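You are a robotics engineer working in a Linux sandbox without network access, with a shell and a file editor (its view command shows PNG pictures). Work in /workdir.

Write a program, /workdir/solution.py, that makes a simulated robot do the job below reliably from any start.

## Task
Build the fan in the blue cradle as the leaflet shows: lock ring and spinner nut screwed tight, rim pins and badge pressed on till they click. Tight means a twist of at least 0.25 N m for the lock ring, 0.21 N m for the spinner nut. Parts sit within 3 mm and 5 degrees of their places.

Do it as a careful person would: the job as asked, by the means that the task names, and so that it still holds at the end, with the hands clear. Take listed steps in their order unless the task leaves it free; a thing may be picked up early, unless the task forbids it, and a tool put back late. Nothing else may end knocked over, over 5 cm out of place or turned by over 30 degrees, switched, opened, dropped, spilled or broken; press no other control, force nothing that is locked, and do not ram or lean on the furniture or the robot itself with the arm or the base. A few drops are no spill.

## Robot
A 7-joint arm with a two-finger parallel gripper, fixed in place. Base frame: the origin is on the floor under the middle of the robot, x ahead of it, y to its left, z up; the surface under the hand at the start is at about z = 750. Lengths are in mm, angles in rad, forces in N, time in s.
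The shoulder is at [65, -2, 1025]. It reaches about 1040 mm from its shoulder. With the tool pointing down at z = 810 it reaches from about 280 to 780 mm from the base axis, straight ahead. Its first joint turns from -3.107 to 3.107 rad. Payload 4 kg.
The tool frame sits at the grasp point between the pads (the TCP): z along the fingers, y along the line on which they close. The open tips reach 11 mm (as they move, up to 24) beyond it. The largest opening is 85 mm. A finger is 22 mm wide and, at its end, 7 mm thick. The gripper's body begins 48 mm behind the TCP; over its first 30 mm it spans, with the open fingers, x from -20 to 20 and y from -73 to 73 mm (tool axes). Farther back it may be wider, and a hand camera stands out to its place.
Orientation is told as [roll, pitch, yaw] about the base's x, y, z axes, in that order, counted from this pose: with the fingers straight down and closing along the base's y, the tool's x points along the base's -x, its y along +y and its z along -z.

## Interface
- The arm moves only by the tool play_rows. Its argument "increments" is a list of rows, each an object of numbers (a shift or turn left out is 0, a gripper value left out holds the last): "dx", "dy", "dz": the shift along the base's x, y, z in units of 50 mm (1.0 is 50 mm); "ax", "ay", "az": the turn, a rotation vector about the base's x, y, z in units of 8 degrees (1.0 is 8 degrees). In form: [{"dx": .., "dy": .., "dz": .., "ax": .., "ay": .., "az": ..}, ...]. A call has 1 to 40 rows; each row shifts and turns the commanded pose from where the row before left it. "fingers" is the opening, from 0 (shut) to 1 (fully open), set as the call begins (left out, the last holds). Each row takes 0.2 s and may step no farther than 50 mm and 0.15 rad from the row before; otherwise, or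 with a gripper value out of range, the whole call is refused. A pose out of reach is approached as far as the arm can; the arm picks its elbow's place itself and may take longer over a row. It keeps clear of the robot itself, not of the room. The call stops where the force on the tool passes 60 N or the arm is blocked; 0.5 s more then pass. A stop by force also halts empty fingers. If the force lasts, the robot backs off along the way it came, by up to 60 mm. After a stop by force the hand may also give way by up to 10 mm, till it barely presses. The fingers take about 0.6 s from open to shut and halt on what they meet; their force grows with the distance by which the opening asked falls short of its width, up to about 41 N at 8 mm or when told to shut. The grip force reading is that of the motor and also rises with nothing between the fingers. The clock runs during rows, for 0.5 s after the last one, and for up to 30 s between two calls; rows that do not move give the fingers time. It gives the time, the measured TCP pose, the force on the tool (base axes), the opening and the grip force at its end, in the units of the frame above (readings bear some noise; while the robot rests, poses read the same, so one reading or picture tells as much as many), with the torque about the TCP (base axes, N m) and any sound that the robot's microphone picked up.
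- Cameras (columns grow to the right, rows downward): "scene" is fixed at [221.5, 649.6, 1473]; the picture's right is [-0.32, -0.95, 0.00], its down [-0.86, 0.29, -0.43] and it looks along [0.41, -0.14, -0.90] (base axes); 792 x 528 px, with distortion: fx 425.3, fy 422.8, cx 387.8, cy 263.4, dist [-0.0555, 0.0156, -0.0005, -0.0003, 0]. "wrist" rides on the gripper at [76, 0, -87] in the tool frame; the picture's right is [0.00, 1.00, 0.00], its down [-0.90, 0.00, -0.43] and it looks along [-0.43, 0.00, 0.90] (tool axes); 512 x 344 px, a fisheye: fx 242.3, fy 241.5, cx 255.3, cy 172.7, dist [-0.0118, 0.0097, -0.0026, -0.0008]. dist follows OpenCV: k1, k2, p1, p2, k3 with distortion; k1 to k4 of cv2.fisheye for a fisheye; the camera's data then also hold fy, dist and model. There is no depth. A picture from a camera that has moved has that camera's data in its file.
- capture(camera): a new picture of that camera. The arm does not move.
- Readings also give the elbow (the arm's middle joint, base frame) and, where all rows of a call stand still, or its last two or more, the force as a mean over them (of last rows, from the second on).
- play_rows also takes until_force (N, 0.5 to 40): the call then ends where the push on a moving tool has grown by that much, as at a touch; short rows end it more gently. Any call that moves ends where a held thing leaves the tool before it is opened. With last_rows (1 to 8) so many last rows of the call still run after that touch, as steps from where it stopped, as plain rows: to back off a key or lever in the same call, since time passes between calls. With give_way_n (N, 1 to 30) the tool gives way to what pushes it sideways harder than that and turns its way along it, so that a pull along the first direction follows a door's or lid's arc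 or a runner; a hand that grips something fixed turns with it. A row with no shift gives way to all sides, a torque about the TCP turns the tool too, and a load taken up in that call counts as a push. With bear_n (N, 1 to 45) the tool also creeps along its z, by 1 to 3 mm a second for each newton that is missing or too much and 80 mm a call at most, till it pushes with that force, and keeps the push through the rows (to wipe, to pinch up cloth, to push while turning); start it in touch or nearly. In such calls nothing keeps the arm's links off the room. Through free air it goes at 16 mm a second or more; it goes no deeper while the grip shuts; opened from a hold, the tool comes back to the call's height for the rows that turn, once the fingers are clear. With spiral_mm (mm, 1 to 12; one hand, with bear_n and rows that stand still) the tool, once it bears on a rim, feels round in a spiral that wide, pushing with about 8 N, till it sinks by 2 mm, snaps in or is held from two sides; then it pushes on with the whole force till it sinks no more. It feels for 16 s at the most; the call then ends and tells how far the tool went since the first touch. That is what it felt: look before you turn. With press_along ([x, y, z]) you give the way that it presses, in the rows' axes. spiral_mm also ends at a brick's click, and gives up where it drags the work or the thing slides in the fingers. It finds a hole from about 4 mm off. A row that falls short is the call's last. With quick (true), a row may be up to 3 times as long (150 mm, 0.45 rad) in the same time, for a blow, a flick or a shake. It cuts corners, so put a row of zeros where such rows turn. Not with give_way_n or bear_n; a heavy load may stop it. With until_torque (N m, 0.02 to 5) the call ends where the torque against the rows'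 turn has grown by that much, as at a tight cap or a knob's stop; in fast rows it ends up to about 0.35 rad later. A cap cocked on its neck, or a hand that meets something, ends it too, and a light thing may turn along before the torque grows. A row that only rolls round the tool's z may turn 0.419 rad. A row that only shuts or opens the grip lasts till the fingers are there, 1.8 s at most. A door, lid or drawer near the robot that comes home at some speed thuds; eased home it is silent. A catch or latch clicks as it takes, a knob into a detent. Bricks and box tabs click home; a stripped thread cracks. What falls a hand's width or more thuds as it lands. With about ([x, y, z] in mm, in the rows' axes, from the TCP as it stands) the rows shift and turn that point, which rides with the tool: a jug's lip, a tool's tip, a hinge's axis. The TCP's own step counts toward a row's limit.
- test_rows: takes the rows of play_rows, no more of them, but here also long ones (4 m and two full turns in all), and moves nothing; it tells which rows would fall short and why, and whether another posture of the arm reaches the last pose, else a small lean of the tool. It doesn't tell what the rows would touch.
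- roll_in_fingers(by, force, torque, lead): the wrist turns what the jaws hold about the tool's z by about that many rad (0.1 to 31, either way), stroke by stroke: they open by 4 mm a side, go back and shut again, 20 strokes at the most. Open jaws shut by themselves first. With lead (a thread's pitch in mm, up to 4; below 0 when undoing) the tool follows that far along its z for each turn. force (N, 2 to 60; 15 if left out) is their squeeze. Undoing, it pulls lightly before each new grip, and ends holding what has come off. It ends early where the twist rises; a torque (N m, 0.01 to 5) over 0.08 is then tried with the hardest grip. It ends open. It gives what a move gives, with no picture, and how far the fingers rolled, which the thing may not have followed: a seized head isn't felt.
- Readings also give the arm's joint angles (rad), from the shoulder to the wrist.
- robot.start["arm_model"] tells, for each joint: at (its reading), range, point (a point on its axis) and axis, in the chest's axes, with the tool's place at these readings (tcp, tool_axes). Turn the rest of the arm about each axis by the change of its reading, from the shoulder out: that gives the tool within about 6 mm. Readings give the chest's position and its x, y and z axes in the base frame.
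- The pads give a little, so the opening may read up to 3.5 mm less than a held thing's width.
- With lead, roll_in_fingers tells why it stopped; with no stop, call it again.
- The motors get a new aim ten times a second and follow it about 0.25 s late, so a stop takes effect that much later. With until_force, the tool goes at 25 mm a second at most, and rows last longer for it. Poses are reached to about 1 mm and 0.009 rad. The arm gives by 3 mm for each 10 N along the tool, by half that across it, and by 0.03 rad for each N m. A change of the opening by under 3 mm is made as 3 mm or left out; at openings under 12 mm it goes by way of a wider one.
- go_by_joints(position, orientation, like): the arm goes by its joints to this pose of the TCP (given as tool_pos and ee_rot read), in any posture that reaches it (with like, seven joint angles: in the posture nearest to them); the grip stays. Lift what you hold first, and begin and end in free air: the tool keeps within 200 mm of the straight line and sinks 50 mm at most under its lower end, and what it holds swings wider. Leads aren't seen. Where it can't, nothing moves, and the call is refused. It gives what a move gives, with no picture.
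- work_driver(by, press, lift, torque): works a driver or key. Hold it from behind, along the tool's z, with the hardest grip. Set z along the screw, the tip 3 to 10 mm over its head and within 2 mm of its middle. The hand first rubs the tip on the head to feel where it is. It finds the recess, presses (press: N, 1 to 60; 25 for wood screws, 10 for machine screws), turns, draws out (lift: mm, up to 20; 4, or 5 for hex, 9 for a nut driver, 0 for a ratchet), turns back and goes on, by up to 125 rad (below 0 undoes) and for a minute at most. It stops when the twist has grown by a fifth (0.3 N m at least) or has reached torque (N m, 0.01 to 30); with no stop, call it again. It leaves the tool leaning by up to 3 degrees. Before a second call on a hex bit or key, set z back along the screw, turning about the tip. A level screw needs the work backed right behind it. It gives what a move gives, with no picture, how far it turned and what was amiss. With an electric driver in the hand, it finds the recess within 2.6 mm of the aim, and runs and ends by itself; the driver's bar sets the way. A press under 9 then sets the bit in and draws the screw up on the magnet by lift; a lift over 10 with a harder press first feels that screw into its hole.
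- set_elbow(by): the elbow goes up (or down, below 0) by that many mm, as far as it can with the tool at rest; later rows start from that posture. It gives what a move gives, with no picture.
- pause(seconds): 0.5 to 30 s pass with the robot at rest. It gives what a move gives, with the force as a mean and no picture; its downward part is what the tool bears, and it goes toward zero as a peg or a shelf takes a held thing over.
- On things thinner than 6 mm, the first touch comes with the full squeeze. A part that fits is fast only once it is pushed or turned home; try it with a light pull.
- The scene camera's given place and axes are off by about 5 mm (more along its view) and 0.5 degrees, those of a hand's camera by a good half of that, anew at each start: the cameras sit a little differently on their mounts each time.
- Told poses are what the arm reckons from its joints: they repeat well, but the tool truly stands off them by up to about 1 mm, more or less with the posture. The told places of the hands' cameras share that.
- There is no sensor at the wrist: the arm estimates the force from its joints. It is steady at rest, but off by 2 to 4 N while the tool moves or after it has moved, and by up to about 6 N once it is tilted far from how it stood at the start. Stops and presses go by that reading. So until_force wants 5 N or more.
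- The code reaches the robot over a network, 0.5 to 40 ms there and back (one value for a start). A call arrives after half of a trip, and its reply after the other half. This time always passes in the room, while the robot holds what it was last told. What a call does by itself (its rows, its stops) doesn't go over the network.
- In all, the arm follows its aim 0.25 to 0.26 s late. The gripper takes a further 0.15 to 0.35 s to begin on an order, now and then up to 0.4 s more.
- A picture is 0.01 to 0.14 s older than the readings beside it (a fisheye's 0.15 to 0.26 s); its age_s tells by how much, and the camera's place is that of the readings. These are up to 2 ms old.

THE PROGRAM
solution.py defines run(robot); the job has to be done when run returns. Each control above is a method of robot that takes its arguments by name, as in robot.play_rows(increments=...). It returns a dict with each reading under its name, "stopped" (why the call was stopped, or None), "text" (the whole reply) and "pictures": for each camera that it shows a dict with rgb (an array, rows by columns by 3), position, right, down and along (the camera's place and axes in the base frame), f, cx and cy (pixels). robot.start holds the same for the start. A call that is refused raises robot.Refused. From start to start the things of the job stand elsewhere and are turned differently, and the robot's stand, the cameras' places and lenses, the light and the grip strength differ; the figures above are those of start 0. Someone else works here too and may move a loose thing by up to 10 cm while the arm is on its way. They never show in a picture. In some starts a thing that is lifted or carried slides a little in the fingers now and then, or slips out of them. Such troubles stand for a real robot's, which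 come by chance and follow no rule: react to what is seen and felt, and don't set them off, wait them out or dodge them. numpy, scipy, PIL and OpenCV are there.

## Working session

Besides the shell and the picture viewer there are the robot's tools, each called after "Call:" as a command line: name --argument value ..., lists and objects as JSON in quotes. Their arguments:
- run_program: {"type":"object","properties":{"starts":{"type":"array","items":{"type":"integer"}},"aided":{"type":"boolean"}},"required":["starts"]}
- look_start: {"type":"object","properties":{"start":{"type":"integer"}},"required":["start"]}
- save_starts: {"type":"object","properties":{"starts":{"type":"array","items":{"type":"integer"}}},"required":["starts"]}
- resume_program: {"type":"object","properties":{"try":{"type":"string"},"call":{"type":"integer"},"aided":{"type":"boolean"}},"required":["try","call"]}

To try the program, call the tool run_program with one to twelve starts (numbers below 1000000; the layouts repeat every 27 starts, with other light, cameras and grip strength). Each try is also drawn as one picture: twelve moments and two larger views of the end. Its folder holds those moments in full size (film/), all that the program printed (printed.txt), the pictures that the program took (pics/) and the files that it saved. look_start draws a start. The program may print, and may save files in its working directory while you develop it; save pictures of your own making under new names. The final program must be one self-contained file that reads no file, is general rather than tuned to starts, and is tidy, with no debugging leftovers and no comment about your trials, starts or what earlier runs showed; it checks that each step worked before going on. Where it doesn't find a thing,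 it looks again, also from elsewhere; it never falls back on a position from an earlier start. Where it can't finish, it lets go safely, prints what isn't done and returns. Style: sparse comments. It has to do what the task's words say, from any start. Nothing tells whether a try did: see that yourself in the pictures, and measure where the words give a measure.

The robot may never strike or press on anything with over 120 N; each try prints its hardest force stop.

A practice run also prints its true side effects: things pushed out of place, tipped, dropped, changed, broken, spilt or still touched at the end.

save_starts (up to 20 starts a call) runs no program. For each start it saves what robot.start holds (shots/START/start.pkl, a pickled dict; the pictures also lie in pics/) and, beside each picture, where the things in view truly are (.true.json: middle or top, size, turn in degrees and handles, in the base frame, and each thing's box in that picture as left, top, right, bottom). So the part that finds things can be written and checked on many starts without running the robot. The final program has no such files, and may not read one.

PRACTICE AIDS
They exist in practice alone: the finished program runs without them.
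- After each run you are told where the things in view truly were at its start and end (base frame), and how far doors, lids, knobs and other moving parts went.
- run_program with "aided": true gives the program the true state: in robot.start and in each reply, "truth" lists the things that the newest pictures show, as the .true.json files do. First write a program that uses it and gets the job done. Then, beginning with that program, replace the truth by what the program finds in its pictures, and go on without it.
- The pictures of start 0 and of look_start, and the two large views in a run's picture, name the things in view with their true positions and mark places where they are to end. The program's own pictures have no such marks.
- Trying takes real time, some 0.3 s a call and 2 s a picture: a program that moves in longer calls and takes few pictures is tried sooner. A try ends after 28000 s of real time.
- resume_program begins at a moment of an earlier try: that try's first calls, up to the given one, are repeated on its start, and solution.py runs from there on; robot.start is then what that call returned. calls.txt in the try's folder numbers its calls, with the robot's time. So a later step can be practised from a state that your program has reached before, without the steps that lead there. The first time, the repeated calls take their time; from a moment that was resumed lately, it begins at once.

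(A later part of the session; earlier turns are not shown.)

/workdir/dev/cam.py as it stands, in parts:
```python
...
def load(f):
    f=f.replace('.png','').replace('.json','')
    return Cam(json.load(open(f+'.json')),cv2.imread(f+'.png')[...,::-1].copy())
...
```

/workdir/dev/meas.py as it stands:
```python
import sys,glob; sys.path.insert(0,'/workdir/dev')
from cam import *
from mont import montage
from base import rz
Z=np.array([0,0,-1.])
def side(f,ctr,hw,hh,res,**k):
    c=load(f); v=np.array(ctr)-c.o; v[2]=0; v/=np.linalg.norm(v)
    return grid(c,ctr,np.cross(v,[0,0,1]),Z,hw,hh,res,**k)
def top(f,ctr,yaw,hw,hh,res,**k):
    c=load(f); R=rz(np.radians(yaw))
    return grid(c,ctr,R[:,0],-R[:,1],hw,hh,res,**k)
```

```bash
cd /workdir && cat dev/dbg.py dev/x_base.py dev/build.sh dev/show.sh dev/off.py dev/mont.py; for f in x1 x2 x3 x3b x4 x5; do echo "#### $f"; cat dev/$f.py; done
```

```text
# ==== dev helpers
import pickle as _pk, time as _time, json as _json, os as _os, traceback as _tb
np.set_printoptions(precision=2, suppress=True, linewidth=200)
_LOG = open('log.txt', 'w')
def log(*a):
    print(*a, file=_LOG, flush=True)
def dump(name, obj):
    _pk.dump(obj, open(name + '.pkl', 'wb'))
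_KEYS = ('time', 'tool_pos', 'ee_rot', 'force', 'wrist_torque', 'width', 'grip_force', 'joint angles', 'elbow', 'chest position', 'chest axes', 'truth')
class Spy:
    def __init__(self, robot, n=0):
        self._r, self.n, self.start, self.Refused = robot, n, robot.start, robot.Refused
        self.truth = robot.start.get('truth'); self.last = robot.start
    def __getattr__(self, name):
        f = getattr(self._r, name)
        def call(**k):
            self.n += 1
            try: r = f(**k)
            except self.Refused as e:
                log(f'  #{self.n} {name} REFUSED {e}'); raise
            if r.get('truth'): self.truth = r['truth']
            if 'tool_pos' in r: self.last = r
            extra = [l for l in r['text'].split('\n') if l.split(':')[0] not in _KEYS and not l.startswith(('mean force', 'picture', 'wrist', 'scene', 'joints allow'))]
            opts = {a: (round(b, 2) if isinstance(b, float) else b) for a, b in k.items() if a not in ('increments', 'like', 'position', 'orientation')}
            if name != 'capture' and (name != 'pause' or extra):
                log(f"  #{self.n} {name[:4]}{len(k.get('increments', ''))or''} {opts or ''} t{r.get('time')} p{r.get('tool_pos')} f{r.get('mean force', r.get('force'))} m{r.get('wrist_torque')} w{r.get('width')} g{r.get('grip_force')}", ' | '.join(extra)[:400])
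            return r
        return call
_KINDS = {k.name: k for k in list(globals().values()) if isinstance(k, Kind)}
class _P(_pk.Pickler):
    def persistent_id(self, o):
        if isinstance(o, Kind): return o.name
        if isinstance(o, Spy): return '@robot'
class _U(_pk.Unpickler):
    def persistent_load(self, i): return self.robot if i == '@robot' else _KINDS[i]
    def find_class(self, m, n): return globals()[n] if n in globals() and isinstance(globals()[n], type) else super().find_class(m, n)
def _flat(o, seen):
    if isinstance(o, Kind): return ('@kind', o.name)
    if isinstance(o, Spy): return ('@robot',)
    if isinstance(o, View): return None
    if type(o).__name__ in globals() and hasattr(o, '__dict__') and not isinstance(o, np.ndarray):
        if id(o) not in seen:
            seen[id(o)] = None; seen[id(o)] = (type(o).__name__, {k: _flat(v, seen) for k, v in o.__dict__.items()})
        return ('@obj', id(o))
    if isinstance(o, list): return [_flat(v, seen) for v in o]
    if isinstance(o, dict): return {k: _flat(v, seen) for k, v in o.items() if k not in ('pictures',) and not isinstance(k, Kind)}
    return o
def checkpoint(job, name):
    seen = {}; root = _flat(job, seen)
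    dump('ck_' + name, (root, seen, job.robot.n, job.robot.last['time'])); log(f'== checkpoint {name} call {job.robot.n} t={job.robot.last["time"]}')
def restore(robot, folder, name):
    root, seen, n, t = _pk.load(open(f'/workdir/runs/{folder}/ck_{name}.pkl', 'rb'))
    spy = Spy(robot, n); objs = {i: object.__new__(globals()[c]) for i, (c, _) in seen.items()}
    def un(o):
        if isinstance(o, tuple) and o and isinstance(o[0], str):
            if o[0] == '@kind': return _KINDS[o[1]]
            if o[0] == '@robot': return spy
            if o[0] == '@obj': return objs[o[1]]
        if isinstance(o, list): return [un(v) for v in o]
        if isinstance(o, dict): return {k: un(v) for k, v in o.items()}
        return o
    for i, (c, d) in seen.items(): objs[i].__dict__.update(un(d))
    log('restored', name, n, t, robot.start.get('time'))
    return un(root)
_shot = [0]
def snap(view, items, tag, scale=2):
    im = cv2.resize(np.clip(view.rgb[..., ::-1], 0, 255).astype(np.uint8), None, fx=scale, fy=scale, interpolation=cv2.INTER_CUBIC)
    for pieces, p, R in items:
        m = edge_matches(view, pieces, p, R, 2)
        for a, b in zip(view.project(m[:, :3] @ R.T + p), m):
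            ok = b[7] > .5 and abs((a - b[3:5]) @ b[5:7]) < .9
            cv2.circle(im, tuple(np.round(((a + .5) * scale - .5) * 8).astype(int)), 6, (0, 0, 255) if ok else (255, 0, 255), -1, cv2.LINE_AA, 3)
    _shot[0] += 1
    cv2.imwrite(f's{_shot[0]:02d}_{tag.replace(" ", "_")}.jpg', im)
TRUE = {'fan motor': MOTOR, 'dished rear guard': REAR_GUARD, 'shaft collar': COLLAR, 'small impeller': IMPELLER, 'small front guard': FRONT_GUARD,
        'lock ring': RING, 'spinner nut': NUT, 'centre badge': BADGE, 'rim pin': PIN, 'leaflet': LEAFLET}
def from_truth(t):
    k = TRUE[t['name']]; R = spin(t['yaw'] * DEG); p = vec(t['centre'][:2], t['foot_top_z'][0])
    if k is IMPELLER: p = p + R @ vec(-6.3, 4.6, 0)
    if k is PIN: R = R @ turn([0, -t['tilt'] * DEG, 0]); p = vec(t['centre']) + UP * .5
    if k is LEAFLET:
        R = spin(t['yaw'] * DEG + np.pi / 2); R = R if R[:, 0] @ p > 0 else spin(np.pi) @ R
        front = p - 96.5 * R[:, 0]; R = R @ turn([0, 26.8 * DEG, 0]); p = front + 100 * R[:, 0]
    return Thing(k, p, R)
def setup(robot, s):
    c = Cell(Spy(robot)); arm = c.arm
    c.things = [from_truth(t) for t in robot.start['truth']]
    c.mount, C, a = _pk.load(open('/workdir/dev/cal9.pkl', 'rb'))[s]
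    c.cradle = Thing(CRADLE, C, spin(a))
    c.things += [c.cradle, Thing(RACK, C + spin(a) @ RACK_AT, spin(a))]
    if not any(t.kind is LEAFLET for t in c.things):
        R = spin(a) @ turn([0, 26.8 * DEG, 0]); c.things.append(Thing(LEAFLET, C + spin(a) @ vec(215, -105, 0) + 100 * R[:, 0], R))
    return c
def one(c, kind): return [t for t in c.things if t.kind is kind][0]
def told(c, *names):
    c.robot.capture(camera='scene')
    for t in c.robot.truth:
        if not names or TRUE[t['name']] in names:
            th = from_truth(t)
            log('   TRUTH', t['name'], (th.p - c.cradle.p) @ c.cradle.R, 'yaw', round(wrap(t['yaw'] * DEG - bearing(c.cradle.R[:, 0])) / DEG), 'tilt', t['tilt'], t['foot_top_z'], {k: v for k, v in t.items() if k not in ('name', 'centre', 'size', 'yaw', 'tilt', 'foot_top_z', 'box')})
def best_grasp(c, thing, options, opening, extra=lambda p, R: 1):
    best = None; skin = hand_skin(opening)
    for spot, side, lean in options:
        p, R = pinch(spot, side, lean, thing.kind.width)
        e = min(c.arm.ease(p, R), c.arm.ease(p + 45 * UP, R), extra(p, R))
        if e <= 0: continue
        gap = min(c.room(skin, p + h * UP, R, [thing], False, 12) for h in (0, 20, 45))
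        score = min(e * 2, 1) + gap / 12 - abs(lean) * 3 - .05 * abs(c.arm.polar(p, R)[5]) - (9 if gap < 2 else 0)
        if best is None or score > best[0]: best = (score, spot, side, lean, gap, e)
    log('grasp', thing.kind.name, best)
    return best[1:4]
def refit(c, thing, yaw=0.0):
    v = c.look()
    p, R, q = fit([v], thing.kind.pieces, thing.p, thing.R, [4, 4, 0, 0, 0, yaw])
    log('fit', thing.kind.name, p - thing.p, rotvec(R @ thing.R.T) / DEG, round(q, 2)); thing.p, thing.R = p, R
    snap(v, [(thing.kind.pieces, p, R)], thing.kind.name)
def in_hand(c, slack=(3, .5, 3, .03, .1, .05)):
    v = c.look(); p0, R0 = c.held_pose()
    p, R, q = fit([v], c.held.kind.pieces, p0, R0, slack, axes=c.arm.R)
    log('in hand', c.held.kind.name, (p - p0) @ c.arm.R, rotvec(R @ R0.T) @ c.arm.R / DEG, round(q, 2))
    snap(v, [(c.held.kind.pieces, p, R)], 'hand ' + c.held.kind.name)
    return (p - c.arm.p) @ c.arm.R, c.arm.R.T @ R
def grab(c, thing, options, opening, yaw=0.0, extra=lambda p, R: 1):
    arm = c.arm
    spot, side, lean = best_grasp(c, thing, options, opening, extra)
    rel = (spot - thing.p) @ thing.R; R0 = thing.R
    p, R = pinch(spot, side, lean, thing.kind.width)
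    if arm.opening < 80: arm.grip(85)
    c.travel(p + UP * 45, R)
    refit(c, thing, yaw)
    p, R = pinch(thing.p + thing.R @ rel, side + rotvec(thing.R @ R0.T)[2], lean, thing.kind.width)
    arm.move(p + UP * 25, R, width=opening); arm.settle(p + UP * 25, R)
    arm.feel(p - arm.p, 8, 4); arm.settle(p, R)
    arm.grip(0)
    c.held, c.hold = thing, ((thing.p - arm.p) @ arm.R, arm.R.T @ thing.R)
    in_hand(c)
    arm.shift(UP * 30, step=15)
def round_options(thing, leans=(0, 12, 24, 36)):
    return [(thing.p + UP * thing.kind.level, s * DEG, l * DEG) for s in range(0, 360, 15) for l in leans]
def release(c, opening, up=40):
    c.held.p, c.held.R = c.held_pose(); c.held = None
    c.arm.grip(opening); c.arm.shift(UP * up, step=20)
def thread(c, thing, start, end, psi=0.0, force=6):
    arm = c.arm; m = one(c, MOTOR)
    R = attitude(bearing(m.p - arm.shoulder) + psi)
    def at(h): return m.p + UP * h - R @ c.hold[0], R
    c.travel(*at(start + 14))
    arm.settle(*at(start + 3), within=0.3)
    arm.feel((end - start - 5) * UP, force); log(thing.kind.name, 'at', c.held_pose()[0] - m.p)
    snap(c.look(), [(thing.kind.pieces, *c.held_pose())], 'placed')
def imp_options(i, leans):
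    out = []
    for l in leans:
        for k in range(3):
            for base, off in ((136 + .3 * l, 7),) + (((316, -7),) if l == 0 else ()):
                side = bearing(i.R[:, 0]) + (base + 120 * k) * DEG
                out.append((i.p + UP * 12.5 + heading(side) * np.sign(off) * max(0, 7 - l * DEG / .06), side, l * DEG))
    return out
def fg_step(c):
    arm = c.arm; m = one(c, MOTOR); g = one(c, REAR_GUARD); f = one(c, FRONT_GUARD)
    az = bearing(m.p - arm.shoulder); arm.grip(85); vs = []
    for psi in (0.5, -0.5):
        R = attitude(az + psi, 20 * DEG); c.travel(m.p + UP * 320 - R @ LENS, R); vs.append(c.look())
    p, R, q = fit(vs, REAR_GUARD.pieces[2:], m.p + 60 * UP, g.R, [1, 1, 1, .01, .01, .06])
    log('rear guard', p - m.p, rotvec(R @ m.R.T) / DEG, q); g.p, g.R = p, R
    snap(vs[0], [(REAR_GUARD.pieces[2:], p, R)], 'rg'); told(c, REAR_GUARD)
    grab(c, f, round_options(f), 64, .1)
    c.hold = in_hand(c, (1, 1, 1, .03, .03, .05))
    seat = m.p + 100 * UP; G0 = spin(bearing(g.R[:, 0]))
    G = min([G0 @ spin(i * SIXTH) for i in range(6)], key=lambda G: abs(arm.polar(*c.carrying(seat, G))[5]))
    c.travel(*c.carrying(seat + 50 * UP, G))
    arm.move(*c.carrying(seat + 8 * UP, G), step=10); arm.settle(*c.carrying(seat + 8 * UP, G))
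    snap(c.look(), [(FRONT_GUARD.pieces, *c.held_pose()), (REAR_GUARD.pieces[2:], g.p, g.R)], 'fg_over')
    arm.feel(-12 * UP, 6); log('front guard at', c.held_pose()[0] - m.p)
    release(c, 60, 50); told(c, FRONT_GUARD, REAR_GUARD); refit(c, f, .05)
#!/bin/bash
# usage: build.sh [experiment.py ...]
cd /workdir
cat src/*.py > dev/lib.py
if [ -n "$1" ]; then cat src/*.py dev/dbg.py "$@" > solution.py; else cp dev/lib.py solution.py; fi
python -m py_compile solution.py
#!/bin/bash
# compact log
grep -vE "#[0-9]+ play[0-9]+  t.* g[0-9.]+ $|#[0-9]+ play1 \{'fingers'.* g[0-9.]+ $" /workdir/runs/$1/log.txt | sed -E 's/stopped in row ([0-9]+): the force on the tool changed by as much as was asked.*/TOUCH@\1/; s/np\.float64//g; s/ \{\}$//' | cut -c1-${2:-260}
import sys,pickle,glob,json; sys.path.insert(0,'/workdir/dev')
from lib import *
from mont import montage
np.set_printoptions(precision=2,suppress=True,linewidth=200)
def views(s,run='008',mount=np.zeros(6)):
    out,truth,C,a=pickle.load(open(f'/workdir/runs/{run}_start{s}/views.pkl','rb'))
    return [(t,View(p,mount,P,R,w)) for t,p,P,R,w,_ in out],truth,C,a
def bgr(v): return np.ascontiguousarray(np.clip(v.rgb if hasattr(v,'rgb') else v,0,255).astype(np.uint8)[...,::-1])
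S8=[0, 1, 3, 6, 8, 11, 14, 17, 21, 23, 25, 26]
def draw(view,items,scale=3,box=None,show_mask=False):
    im=bgr(view)
    if show_mask: im=(im*(0.6+0.4*view.clear[...,None])+np.array([60,0,60])*(1-view.clear[...,None])).astype(np.uint8)
    im=cv2.resize(im,None,fx=scale,fy=scale,interpolation=cv2.INTER_CUBIC)
    allp=[]
    for pieces,p,R in items:
        m=edge_matches(view,pieces,p,R,2)
        px=view.project(m[:,:3]@R.T+p); allp.append(px)
        for a,b in zip(px,m):
            ok=b[7]>.5 and abs((a-b[3:5])@b[5:7])<.9
            cv2.circle(im,tuple(np.round(((a+.5)*scale-.5)*8).astype(int)),8,(0,0,255) if ok else (255,0,255),-1,cv2.LINE_AA,3)
    if box:
        px=np.vstack(allp); c=(px.min(0)+px.max(0))/2 if len(px) else view.project(items[0][1])
        im=cv2.getRectSubPix(im,(box,box),tuple(((c+.5)*scale).astype(float)))
    return im
import sys, cv2, numpy as np
def montage(files, out, cols=3, scale=1.0, labels=None):
    ims=[]
    for i,f in enumerate(files):
        im=cv2.imread(f) if isinstance(f,str) else f.copy()
        if scale!=1: im=cv2.resize(im,None,fx=scale,fy=scale,interpolation=cv2.INTER_AREA if scale<1 else cv2.INTER_CUBIC)
        lab=labels[i] if labels else (f[-34:] if isinstance(f,str) else str(i))
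        cv2.putText(im,str(lab),(3,14),0,0.45,(0,0,255),1)
        ims.append(im)
    h=max(i.shape[0] for i in ims); w=max(i.shape[1] for i in ims)
    rows=(len(ims)+cols-1)//cols
    M=np.zeros((rows*h,cols*w,3),np.uint8)
    for k,im in enumerate(ims):
        M[k//cols*h:k//cols*h+im.shape[0],k%cols*w:k%cols*w+im.shape[1]]=im
    cv2.imwrite(out,M)
if __name__=='__main__':
    montage(sys.argv[4:],sys.argv[1],int(sys.argv[2]),float(sys.argv[3]))
#### x1
def run(robot):
    c = setup(robot, 3); arm = c.arm
    arm.swing(*arm.from_polar(vec(0.5, 470, 1000, 0, 0, 0)))
    m = one(c, MOTOR); seat = c.cradle.p + 10 * UP
    def goals(R): return [c.cradle.R @ spin(a) for a in (np.pi / 2, -np.pi / 2)]
    grab(c, m, round_options(m), 50, .1)
    c.hold = in_hand(c)
    G = max(goals(0), key=lambda G: arm.ease(*c.carrying(seat + 50 * UP, G)) - .1 * abs(arm.polar(*c.carrying(seat, G))[5]))
    c.travel(*c.carrying(seat + 45 * UP, G))
    c.hold = in_hand(c)
    arm.settle(*c.carrying(seat + 30 * UP, G))
    arm.feel(-33 * UP, 8); log('motor at', c.held_pose()[0] - seat)
    release(c, 50, 70); told(c, MOTOR)
    m.p, m.R = seat, G; refit(c, m, .1)
    checkpoint(c, 'motor')
    g = one(c, REAR_GUARD)
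    opts = [(g.p + g.R @ (heading(a) * 102.7) + UP * 30, bearing(g.R @ heading(a)) + s, 0) for a in np.arange(30, 360, 60) * DEG for s in (np.pi / 2, -np.pi / 2)]
    grab(c, g, opts, 26, .1)
    c.hold = in_hand(c, (3, 3, 3, .1, .1, .05))
    checkpoint(c, 'rg_held')
    seat = m.p + 60 * UP
    G = max([m.R @ spin(i * SIXTH) for i in range(6)], key=lambda G: min(arm.ease(*c.carrying(seat + h * UP, G)) for h in (0, 90)) - .1 * abs(arm.polar(*c.carrying(seat, G))[5] - arm.polar(arm.p, arm.R)[5]))
    c.travel(*c.carrying(seat + 85 * UP, G))
    c.hold = in_hand(c, (3, 3, 3, .1, .1, .05))
    arm.settle(*c.carrying(seat + 24 * UP, G))
    in_hand(c, (3, 3, 3, .1, .1, .05))
    arm.feel(-27 * UP, 6); log('guard at', c.held_pose()[0] - seat)
    in_hand(c, (3, 3, 3, .1, .1, .05))
    release(c, 26, 50); told(c, MOTOR, REAR_GUARD)
    refit(c, g, .1)
    checkpoint(c, 'rg')
#### x2
def run(robot):
    c = restore(robot, '012_start3', 'ring'); arm = c.arm
    for k in range(3):
        r = arm.note(c.robot.roll_in_fingers(by=31.0, force=20, torque=0.35, lead=1.4)); arm.resync()
        log({k: v for k, v in r.items() if k not in _KEYS + ('text', 'pictures')}, r['joint angles'])
        told(c, RING, MOTOR, REAR_GUARD)
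        if len(r) > 17: break
        if r['fingers rolled'] < 10: break
    snap(c.look(), [], 'ring')
    checkpoint(c, 'ring')
    az = bearing(arm.p - arm.shoulder)
    arm.play(arm.arc(arm.polar(arm.p, arm.R), arm.polar(arm.p, attitude(az + 1.0))))
    arm.grip(0); arm.rest()
    for k in range(30):
        arm.play([(arm.aim_p, spin(-0.04) @ arm.aim_R)], free=False); log('      yaw', round(bearing(arm.R[:, 0]), 3))
        if k % 6 == 5: told(c, RING, MOTOR)
#### x3
def thread(c, thing, start, end, psi=0.0, force=6):
    arm = c.arm; m = one(c, MOTOR)
    R = attitude(bearing(m.p - arm.shoulder) + psi)
    def at(h): return m.p + UP * h - R @ c.hold[0], R
    c.travel(*at(start + 14))
    arm.settle(*at(start + 3), within=0.3)
    arm.feel((end - start - 5) * UP, force); log(thing.kind.name, 'at', c.held_pose()[0] - m.p)
    snap(c.look(), [(thing.kind.pieces, *c.held_pose())], 'placed')
def run(robot):
    c = restore(robot, '013_start3', 'ring'); arm = c.arm
    m = one(c, MOTOR); r = one(c, RING); r.p = m.p + 64 * UP
    arm.shift(UP * 75)
    k = one(c, COLLAR)
    grab(c, k, round_options(k), 36)
    thread(c, k, 126, 79)
    release(c, 30, 70); told(c, COLLAR)
    checkpoint(c, 'collar')
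    i = one(c, IMPELLER)
    az = bearing(i.p - arm.shoulder)
    arm.grip(85); c.travel(i.p + UP * 75, attitude(az)); refit(c, i)
    arm.grip(48)
    yaw = bearing(i.R[:, 0])
    for d, off in ((0, 0), (15, 0), (30, 0), (-15, 0), (20, 8), (20, -8), (-20, 8), (-20, -8)):
        side = yaw + d * DEG + np.pi / 2; side += 2 * np.pi / 3 * round(wrap(az - side) / (2 * np.pi / 3))
        R = attitude(side); p = i.p + UP * (26 + tip_reach(48)) + R[:, 0] * off
        arm.move(vec(arm.p[:2], p[2])); arm.settle(p, R)
        hit = arm.feel(-22 * UP, 5); log('   probe', d, off, hit, 'tip', round(arm.p[2] - tip_reach(48) - 750, 1))
    arm.shift(UP * 40); told(c, IMPELLER)
#### x3b
def run(robot):
    c = setup(robot, 10); arm = c.arm
    arm.swing(*arm.from_polar(vec(0.5, 470, 1000, 0, 0, 0)))
    i = one(c, IMPELLER)
    az = bearing(i.p - arm.shoulder)
    c.travel(i.p + UP * 75, attitude(az)); refit(c, i)
    arm.grip(48)
    yaw = bearing(i.R[:, 0])
    for d, off in ((0, 0), (15, 0), (30, 0), (-15, 0), (-30, 0), (20, 8), (20, -8), (-20, 8), (-20, -8), (0, 8), (0, -8), (40, 8), (40, -8)):
        side = yaw + d * DEG + np.pi / 2; side += 2 * np.pi / 3 * round(wrap(az - side) / (2 * np.pi / 3))
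        R = attitude(side); p = i.p + UP * (26 + tip_reach(48)) + R[:, 0] * off
        arm.move(vec(arm.p[:2], p[2])); arm.settle(p, R)
        hit = arm.feel(-22 * UP, 5); log('   probe', d, off, hit, 'tip', round(arm.p[2] - tip_reach(48) - 750, 1))
        told(c, IMPELLER)
    arm.shift(UP * 40)
#### x4
def run(robot):
    c = restore(robot, '014_start3', 'collar'); arm = c.arm
    m = one(c, MOTOR); i = one(c, IMPELLER)
    grab(c, i, imp_options(i, (0, 12, 24)), 50, .1)
    spot = vec(330, 490, 750); G = spin(.5) @ i.R
    c.travel(*c.carrying(spot + 20 * UP, G)); arm.feel(-24 * UP, 6); log('down at', c.held_pose()[0] - spot)
    release(c, 50); told(c, IMPELLER); i.p[2] = 750; i.R = G
    grab(c, i, imp_options(i, (0,)), 50, .1)
    thread(c, i, 126, 90)
    release(c, 50, 50); told(c, IMPELLER)
    checkpoint(c, 'imp')
    n = one(c, NUT)
    grab(c, n, round_options(n), 50)
    thread(c, n, 126, 112, psi=1.5)
    told(c, NUT)
    checkpoint(c, 'nut_on')
    for k in range(4):
        r = arm.note(c.robot.roll_in_fingers(by=31.0, force=20, torque=0.35, lead=1.25)); arm.resync()
        told(c, NUT, IMPELLER, COLLAR)
        if r['stopped']: break
    snap(c.look(), [], 'nut'); c.held = None
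    checkpoint(c, 'nut')
    az = bearing(arm.p - arm.shoulder)
    arm.play(arm.arc(arm.polar(arm.p, arm.R), arm.polar(arm.p, attitude(az + 1.0))))
    arm.grip(0); arm.rest()
    for k in range(18):
        arm.play([(arm.aim_p, spin(-0.04) @ arm.aim_R)], free=False); log('      yaw', round(bearing(arm.R[:, 0]), 3))
        if k % 6 == 5: told(c, NUT, IMPELLER)
#### x5
def run(robot):
    c = restore(robot, '016_start3', 'nut'); arm = c.arm
    m = one(c, MOTOR); n = one(c, NUT); n.p = m.p + 112 * UP
    arm.shift(UP * 50)
    fg_step(c)
    checkpoint(c, 'fg')
    b = one(c, BADGE)
    grab(c, b, round_options(b), 60)
    spot = vec(330, 490, 750); G = spin(.3) @ b.R
    c.travel(*c.carrying(spot + 20 * UP, G)); arm.feel(-24 * UP, 6); log('down at', c.held_pose()[0] - spot)
    release(c, 60); b.p[2] = 750; b.R = G
    grab(c, b, round_options(b, (0,)), 60)
    thread(c, b, 164, 157)
    told(c, BADGE)
    checkpoint(c, 'badge_on')
    for k in range(12):
        arm.shift(-UP * 1.2, free=False); log('      badge', c.held_pose()[0] - m.p)
        if k % 3 == 2: told(c, BADGE)
    release(c, 60); told(c, BADGE, FRONT_GUARD); snap(c.look(), [], 'end')
```

```bash
cd /workdir && cat dev/x_collect.py dev/t3.py dev/lay.py; ls -la runs/009_start3 runs/008_start1 runs/017_start3 shots/3 shots/3/pics view | head -120
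```

```text
def run(robot):
    arm = Arm(robot); out = []
    truth = robot.start['truth']
    lay = _pk.load(open('/workdir/dev/lay.pkl', 'rb'))
    motor = [t for t in truth if t['name'] == 'fan motor'][0]['centre']
    import json
    best = min(lay, key=lambda s: norm(vec([t for t in json.load(open(f'/workdir/shots/{s}/pics/000_scene.true.json'))['things'] if t['name'] == 'fan motor'][0]['centre']) - motor))
    C, a = lay[best]; C = vec(C, BENCH); a = a * DEG
    def go(p, R, joints=True):
        t = arm.reply['time']
        ok = arm.swing(p, R) if joints else arm.move(p, R)
        log(ok, joints, arm.p, (arm.p - p).round(1), arm.posture(p, R)[0], arm.reply['joint angles'], round(arm.ease(p, R), 2), round(arm.reply['time'] - t, 1))
        if not ok or len(out) == 0: log(arm.reply['text'])
    def shot(tag):
        arm.rest(0.5)
        d = robot.capture(camera='wrist')
        out.append((tag, d['pictures']['wrist'], arm.p, arm.R, arm.width, d['truth']))
    for az in (55, 5):
        go(*arm.from_polar(vec(az * DEG, 470, 1080, 0, -0.5, 0))); shot('sweep')
    U, V = heading(a), heading(a + np.pi / 2)
    def over(target, height, side):
        R = attitude(side, 25.4 * DEG)
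        return target + UP * height - R @ LENS, R
    for v in (350, 0, -350):
        t = C + V * v + U * 20
        go(*over(t, 400, a)); shot('over')
    mid = C - 72 * U; az = bearing(mid - arm.shoulder)
    for psi in (-140, -47, 47, 140):
        go(mid + UP * 165, attitude(az + psi * DEG)); shot('cal')
    go(mid + 90 * V + UP * 165, attitude(a + 70 * DEG, 20 * DEG)); shot('cal')
    go(mid - 90 * V + UP * 165, attitude(a - 70 * DEG, 20 * DEG)); shot('cal')
    for w in (50, 28, 13):
        arm.grip(w); shot('hand')
    arm.grip(85)
    k = 0
    for t in sorted(truth, key=lambda t: bearing(t['centre'])):
        if t['name'] == 'leaflet': continue
        if t['name'] == 'rim pin':
            k += 1
            if k % 3 and t['tilt'] == 90: continue
        c = vec(t['centre'][:2], t['foot_top_z'][1] + 45)
        near_motor = norm(c[:2] - motor[:2]) < 130
        if near_motor: c[2] = max(c[2], 900)
        az = bearing(c - arm.shoulder)
        for lean in (0, 10, 20, 30, 40, 45):
            R = attitude(az + (0.8 if lean == 0 else 0), lean * DEG)
            if arm.ease(vec(c[:2], 940), R) > 0.2: break
        go(vec(c[:2], 940), R); go(c, R, False); shot(t['name']); go(vec(c[:2], 940), R, False)
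    dump('views', (out, truth, C, a))
from shape import *
S9=[0,3,8,10,14,21,25,26]
def fixture():
    cr=[Piece(block((-37.35,37.35),(-40.35,40.35),(10,36)),(-1,0,1)),
        Piece(rounded(60,65,10.7,(0,10)),(1,-0.3,0),solid=False,keep=lambda p,n:p[:,2]>5)]
    rk=[Piece(rounded(15.15,100.1,5,(16,))-vec(170,0,0),(0,-0.5,1),solid=False)]
    rk+=[Piece(rings((2.4,16),count=16)+vec(-170,(k-2.5)*34,0),(0,0,-1),solid=False,weight=3) for k in range(6)]
    return cr+rk
FX=fixture()
if __name__=='__main__':
  cal_out={}
  for s in S9:
    vs,truth,C,a=views(s,'009')
    cal=[v for t,v in vs if t=='cal']+[v for t,v in vs if t=='over'][1:2]
    def scene(x):
        out=[]
        for v in cal:
            v.remount(x[:6])
            out.append((v,FX,C+x[6:9],spin(a+x[9])))
        return out
    x,q=solve(scene,[4,4,5,.01,.01,.01,10,10,0,.1],(10,8,6,4,3,2))
    x2,q2=solve(scene,[4,4,5,.01,.01,.01,10,10,2,.1],(10,8,6,4,3,2))
    print(s,x[:3],x[3:6]*1000,x[9]/DEG,round(q,2),'| free z',x2[:3],x2[8].round(2),round(q2,2))
    scene(x); P=C+x[6:9]
    print('    per view',[ (fit([v],FX,P,spin(a+x[9]),[3,3,3,0,0,.02],(3,2,2))[0]-P).round(1).tolist() for v in cal])
    cal_out[s]=(x[:6],P,a+x[9])
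  pickle.dump(cal_out,open('/workdir/dev/cal9.pkl','wb'))
  vs=views(0,'009',cal_out[0][0])[0]
  ims=[]
  for t,v in vs[10:14]+vs[-1:]:
    im=np.clip(bgr(v).astype(float)**0.6*10,0,255).astype(np.uint8)
    im=cv2.resize(im,None,fx=4,fy=4,interpolation=cv2.INTER_CUBIC)
    for pc in hand_pieces(v.width)[:1]:
        px=v.project(v.outline(pc@v.R.T+v.p,1)[0])
        for q in px: cv2.circle(im,tuple(np.round(((q+.5)*4-.5)*8).astype(int)),8,(0,0,255),-1,cv2.LINE_AA,3)
    ims.append(im[720:,950:1950])
  montage([ims[-1]]+ims[1:4],'/workdir/view/a.png',2)
import sys,pickle; sys.path.insert(0,'/workdir/dev')
from meas import *
out={}
for s in range(40):
    d=pickle.load(open(f'shots/{s}/start.pkl','rb')); c=Cam(d['pictures']['scene'])
    im=c.warp([450,250,768],[1,0,0],[0,1,0],450,550,2).astype(float)
    r,g,b=im[...,0],im[...,1],im[...,2]
    m=((b>1.18*g)&(b>1.45*r)&(b>40)).astype(np.uint8)
    m=cv2.morphologyEx(m,cv2.MORPH_CLOSE,np.ones((3,3)))
    cs,_=cv2.findContours(m,cv2.RETR_EXTERNAL,cv2.CHAIN_APPROX_NONE)
    rack=None;cr=[]
    for k in cs:
        if cv2.contourArea(k)<200: continue
        (x,y),(w,h),a=cv2.minAreaRect(k); x=x*2;y=y*2-300;w*=2;h*=2
        if w<h: w,h,a=h,w,a+90
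        if w>120 and h<50: rack=(x,y,w,h,a)
        elif 70<h<120: cr.append((x,y,w,h,a))
    if rack is None or not cr: print(s,rack,cr); continue
    cr=min(cr,key=lambda q:np.hypot(q[0]-rack[0],q[1]-rack[1]))
    a=(rack[4]-90)%180
    if a>120:a-=180
    R=rz(np.radians(a))[:2,:2]; C=np.array(cr[:2])
    out[s]=(C,a)
    t=json.load(open(f'shots/{s}/pics/000_scene.true.json'))['things']
    if s<27: print(s,'cradle',C.round(),'r',round(np.hypot(*C)),'tab',round(a),'rack',((np.array(rack[:2])-C)@R).round(),np.round(rack[2:4]),'robot',((-C)@R).round(),[ (((np.array(x['centre'][:2])-C)@R).round().tolist(),round(x['yaw']-a)) for x in t if x['name']=='leaflet'],
      {x['name'][-5:]:round(np.hypot(*x['centre'][:2])) for x in t if np.hypot(*x['centre'][:2])>770 and x['name']!='leaflet'})
pickle.dump(out,open('dev/lay.pkl','wb'))
M=np.full((900,1400,3),255,np.uint8)
col={'fan motor':(0,0,0),'dished rear guard':(120,120,120),'shaft collar':(0,100,160),'small impeller':(0,128,255),'small front guard':(160,80,0),'lock ring':(200,0,200),'spinner nut':(0,0,255),'centre badge':(0,160,0),'rim pin':(0,200,220),'leaflet':(255,200,200)}
rad={'fan motor':33,'dished rear guard':123,'shaft collar':9,'small impeller':90,'small front guard':122,'lock ring':25,'spinner nut':15,'centre badge':20,'rim pin':7,'leaflet':5}
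px=lambda p:(int(700-p[1]),int(450-p[0]))
for s,(C,a) in out.items():
    R=rz(np.radians(a))[:2,:2]
    for x in json.load(open(f'shots/{s}/pics/000_scene.true.json'))['things']:
        cv2.circle(M,px((np.array(x['centre'][:2])-C)@R),rad[x['name']],col[x['name']],1)
    cv2.circle(M,px((-C)@R),4,(0,0,0),-1)
cv2.circle(M,px((0,0)),123,(255,0,0),2)
for u in range(-400,401,100):
    for v in range(-600,601,100): cv2.drawMarker(M,px((u,v)),(0,0,0),0,6)
cv2.imwrite('view/m1.png',M)
runs/008_start1:
total 8116
drwxr-xr-x  2 agent agent    4096 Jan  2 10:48 .
drwxr-xr-x 35 agent agent    4096 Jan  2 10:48 ..
-rw-r--r--  1 agent agent     475 Jan  1  1970 calls.txt
-rw-r--r--  1 agent agent 1369279 Jan  1  1970 film.png
-rw-r--r--  1 agent agent    1548 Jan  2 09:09 printed.txt
-rw-r--r--  1 agent agent   11383 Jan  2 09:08 solution.py
-rw-r--r--  1 agent agent 6906333 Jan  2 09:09 views.pkl

runs/009_start3:
total 13920
drwxr-xr-x  2 agent agent     4096 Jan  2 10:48 .
drwxr-xr-x 35 agent agent     4096 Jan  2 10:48 ..
-rw-r--r--  1 agent agent     1812 Jan  1  1970 calls.txt
-rw-r--r--  1 agent agent  1455455 Jan  1  1970 film.png
-rw-r--r--  1 agent agent     6539 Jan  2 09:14 log.txt
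-rw-r--r--  1 agent agent        0 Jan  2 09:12 printed.txt
-rw-r--r--  1 agent agent    21475 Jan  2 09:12 solution.py
-rw-r--r--  1 agent agent 12749229 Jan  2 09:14 views.pkl

runs/017_start3:
total 3268
drwxr-xr-x  2 agent agent    4096 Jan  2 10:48 .
drwxr-xr-x 35 agent agent    4096 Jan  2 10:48 ..
-rw-r--r--  1 agent agent    6209 Jan  1  1970 calls.txt
-rw-r--r--  1 agent agent  101267 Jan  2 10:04 ck_badge_on.pkl
-rw-r--r--  1 agent agent   85408 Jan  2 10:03 ck_fg.pkl
-rw-r--r--  1 agent agent 1424783 Jan  1  1970 film.png
-rw-r--r--  1 agent agent    9870 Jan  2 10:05 log.txt
-rw-r--r--  1 agent agent       0 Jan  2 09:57 printed.txt
-rw-r--r--  1 agent agent  158957 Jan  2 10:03 s01_rg.jpg
-rw-r--r--  1 agent agent  144307 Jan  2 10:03 s02_front_guard.jpg
-rw-r--r--  1 agent agent  149073 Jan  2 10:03 s03_hand_front_guard.jpg
-rw-r--r--  1 agent agent  151987 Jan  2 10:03 s04_hand_front_guard.jpg
-rw-r--r--  1 agent agent  175874 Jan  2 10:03 s05_fg_over.jpg
-rw-r--r--  1 agent agent  156886 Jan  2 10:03 s06_front_guard.jpg
-rw-r--r--  1 agent agent  103828 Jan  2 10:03 s07_badge.jpg
-rw-r--r--  1 agent agent   97686 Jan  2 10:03 s08_hand_badge.jpg
-rw-r--r--  1 agent agent  101802 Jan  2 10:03 s09_badge.jpg
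-rw-r--r--  1 agent agent  100871 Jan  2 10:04 s10_hand_badge.jpg
-rw-r--r--  1 agent agent  152766 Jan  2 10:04 s11_placed.jpg
-rw-r--r--  1 agent agent  145404 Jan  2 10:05 s12_end.jpg
-rw-r--r--  1 agent agent   40323 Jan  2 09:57 solution.py

shots/3:
total 1756
drwxr-xr-x  3 agent agent    4096 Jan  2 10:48 .
drwxr-xr-x 42 agent agent    4096 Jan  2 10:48 ..
drwxr-xr-x  2 agent agent    4096 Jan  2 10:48 pics
-rw-r--r--  1 agent agent 1785788 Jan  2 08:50 start.pkl

shots/3/pics:
total 836
drwxr-xr-x 2 agent agent   4096 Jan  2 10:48 .
drwxr-xr-x 3 agent agent   4096 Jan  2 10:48 ..
-rw-r--r-- 1 agent agent    274 Jan  1  1970 000_scene.json
-rw-r--r-- 1 agent agent 584841 Jan  1  1970 000_scene.png
-rw-r--r-- 1 agent agent   2575 Jan  1  1970 000_scene.true.json
-rw-r--r-- 1 agent agent    271 Jan  1  1970 000_wrist.json
-rw-r--r-- 1 agent agent 242094 Jan  1  1970 000_wrist.png
-rw-r--r-- 1 agent agent   2568 Jan  1  1970 000_wrist.true.json

view:
total 8868
drwxr-xr-x  2 agent agent    4096 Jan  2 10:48 .
drwxr-xr-x 10 agent agent    4096 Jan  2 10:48 ..
-rw-r--r--  1 agent agent 2690942 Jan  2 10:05 a.png
-rw-r--r--  1 agent agent  790847 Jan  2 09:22 b.png
-rw-r--r--  1 agent agent 1878739 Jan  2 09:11 m1.png
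-rw-r--r--  1 agent agent 3705787 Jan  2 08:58 m2.png
```

View /workdir/start0/pics/000_scene.png

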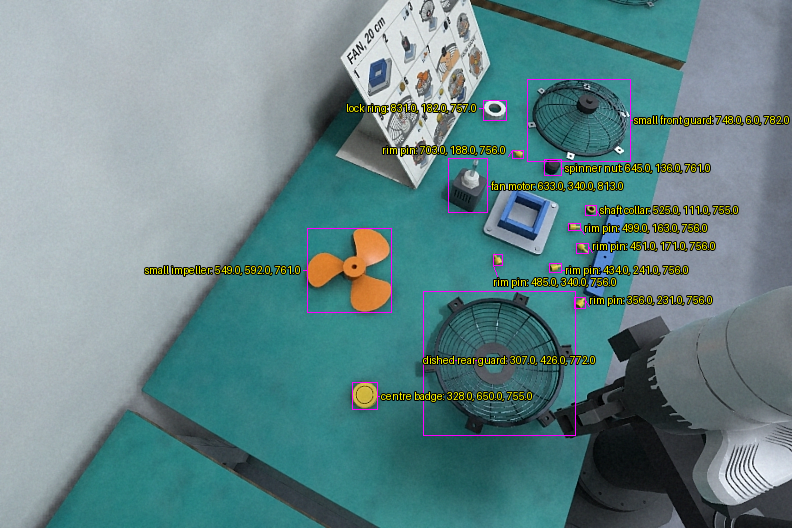

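```bash
cd /workdir && python dev/lay.py > /tmp/lay.txt; python - <<'E'
import json,pickle,numpy as np
lay=pickle.load(open('/workdir/dev/lay.pkl','rb'))
for s in range(27):
    if s not in lay: print(s,'?'); continue
    C,a=lay[s]; c,sn=np.cos(np.radians(a)),np.sin(np.radians(a)); R=np.array([[c,-sn],[sn,c]])
    t=json.load(open(f'/workdir/shots/{s}/pics/000_scene.true.json'))['things']
    d=pickle.load(open(f'/workdir/shots/{s}/start.pkl','rb'))
    sh=np.array(d['chest position'][:2])+np.array(d['arm_model']['point'][0][:2])
    f=lambda x:tuple(int(v) for v in ((np.array(x['centre'][:2])-C)@R).round())
    print(s,'sh',tuple(int(v) for v in (sh-C)@R),int(d['chest position'][2]),' '.join(f"{x['name'].split()[-1][:3]}{f(x)}".replace(' ','') for x in t if x['name'] in('fan motor','lock ring','spinner nut','shaft collar')),'|',' '.join(str(f(x)).replace(' ','')+('' if x['tilt']==90 else f"t{x['tilt']}") for x in t if x['name']=='rim pin'))
E
```

```text
0 sh (-531, 174) 1025 mot(112,5) col(-127,-79) rin(139,-247) nut(-25,-147) | (9,110) (-136,16) (-98,77) (-108,-24) (-160,126) (53,-152)
1 sh (-526, 26) 1024 mot(-70,-110) col(120,-88) rin(64,-159) nut(147,-255) | (30,122) (140,25) (-138,-174) (-216,127) (-86,62) (124,-35)
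2 sh (-480, -71) 1024 mot(110,4) col(27,-123) rin(167,-190) nut(137,-381) | (83,-106) (-70,94) (-100,-71) (-204,-105) (151,-59) (-122,-7)
3 sh (-412, -185) 1024 mot(136,-150) col(62,-241) rin(-15,-523) nut(184,-422) | (-126,-16) (16,-104) (-93,121) (-33,154) (153,-53) (64,-136)
4 sh (-545, -25) 1024 mot(23,-123) rin(113,64) nut(-30,-513) | (-131,38) (-150,-8) (-80,-115) (143,-35) (-146,-91) (-54,121)
5 sh (-476, -34) 1024 mot(88,-384) col(105,-279) rin(148,-47) nut(52,-146) | (-42,165) (18,140) (-112,7) (-99,134) (156,48) (120,-144)
6 sh (-527, -40) 1024 mot(120,33) col(166,-180) rin(110,-252) nut(79,-421) | (105,125) (165,-103) (43,-127) (-112,69) (-40,63)t115 (110,-42)
7 ?
8 sh (-481, 122) 1024 mot(211,-400) col(92,-432) rin(-89,-105) nut(122,-56) | (-209,-227) (49,-141) (117,-120) (-32,105) (-9,144) (50,-95)
9 sh (-524, 72) 1024 mot(-29,-138) col(226,-332) rin(111,-132) nut(-132,-138) | (-91,105) (-107,53) (155,-28) (-178,150) (101,142) (-117,-76)
10 sh (-527, 62) 1024 mot(129,-140) col(-126,-131) rin(14,-511) nut(111,-307) | (-206,121) (108,17) (77,25)t180 (-113,14) (-69,134) (-6,115)
11 sh (-532, -39) 1024 mot(133,-105) col(-91,-84) rin(92,-527) nut(94,-179) | (-66,66)t108 (155,28) (-131,141) (-91,-151) (89,-25) (-220,-111)
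12 sh (-477, -70) 1025 mot(-97,-111) col(88,-153) rin(188,-368) nut(110,-433) | (71,222) (18,128) (142,12) (71,71) (-6,-87) (-116,-34)
13 sh (-468, -78) 1024 mot(146,2) col(99,-336) rin(123,-196) nut(132,-269) | (115,-131) (-76,11) (22,140) (-117,120) (114,-89) (21,-149)
14 sh (-409, 16) 1024 mot(152,-350) col(-52,-125) rin(120,37) nut(224,-443) | (88,171) (-51,160) (24,-132) (-62,84) (187,40) (123,120)
15 sh (-474, 130) 1024 mot(151,16) col(103,-128) rin(-29,-503) nut(-124,-117) | (-127,64) (-74,-66) (-126,-42) (-48,-117) (-221,-34) (-115,126)
16 sh (-474, -86) 1024 mot(-47,-144) col(190,-260) rin(144,-359) nut(228,-415) | (-164,-194) (134,20) (-85,-62) (-172,-146) (-65,38)t111 (-105,4)
17 sh (-469, -184) 1024 mot(175,-400) col(156,-143) rin(-69,-494) nut(175,-71) | (76,-49) (76,110) (-90,-54) (-199,21) (33,105) (-23,97)
18 sh (-499, 112) 1024 mot(86,-98) col(72,-525) rin(-36,-499) nut(160,-8) | (-102,-77) (-154,-28) (-110,-13) (141,43) (147,-132) (95,82)
19 sh (-471, -180) 1024 mot(98,-378) col(-103,-76) rin(166,-290) nut(62,-175) | (-117,39) (16,-120) (-194,-120) (-118,-10) (-52,-148) (107,1)
20 sh (-570, -70) 1024 mot(91,-120) col(-22,-123) rin(144,-433) nut(98,-257) | (-80,-4) (-83,-75) (57,153) (19,-107) (-170,-146) (-82,32)
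21 sh (-531, -26) 1024 mot(-118,45) col(219,-473) rin(158,5) nut(-80,-140) | (113,-99) (10,-70)t121 (-128,-132) (-200,140) (-86,130) (-127,-181)
22 sh (-415, -184) 1024 mot(174,-358) col(126,-267) rin(109,-101) nut(189,-34) | (7,172) (77,148) (18,-93) (-113,-64) (-124,121) (76,-24)
23 sh (-579, -72) 1024 mot(-28,-218) col(-106,-64) rin(151,-106) nut(107,-196) | (-20,-100) (-121,83) (62,37)t118 (-105,-122) (111,54) (-150,-141)
24 sh (-482, -19) 1024 mot(126,-84) col(71,-144) rin(-50,-137) nut(-4,-205) | (58,117) (-39,123) (-108,19) (21,-127) (-151,-198) (91,-187)
25 sh (-577, 111) 1024 mot(-62,-112) col(-61,-186) rin(165,-419) nut(97,-100) | (83,102) (-107,42) (50,-147) (81,42) (-146,-173) (-79,83)
26 sh (-364, -329) 1024 mot(120,-361) col(184,-320) rin(-125,-131) nut(91,-183) | (-7,-59)t117 (95,75) (-140,88) (-20,135) (-189,149) (-20,-133)
```

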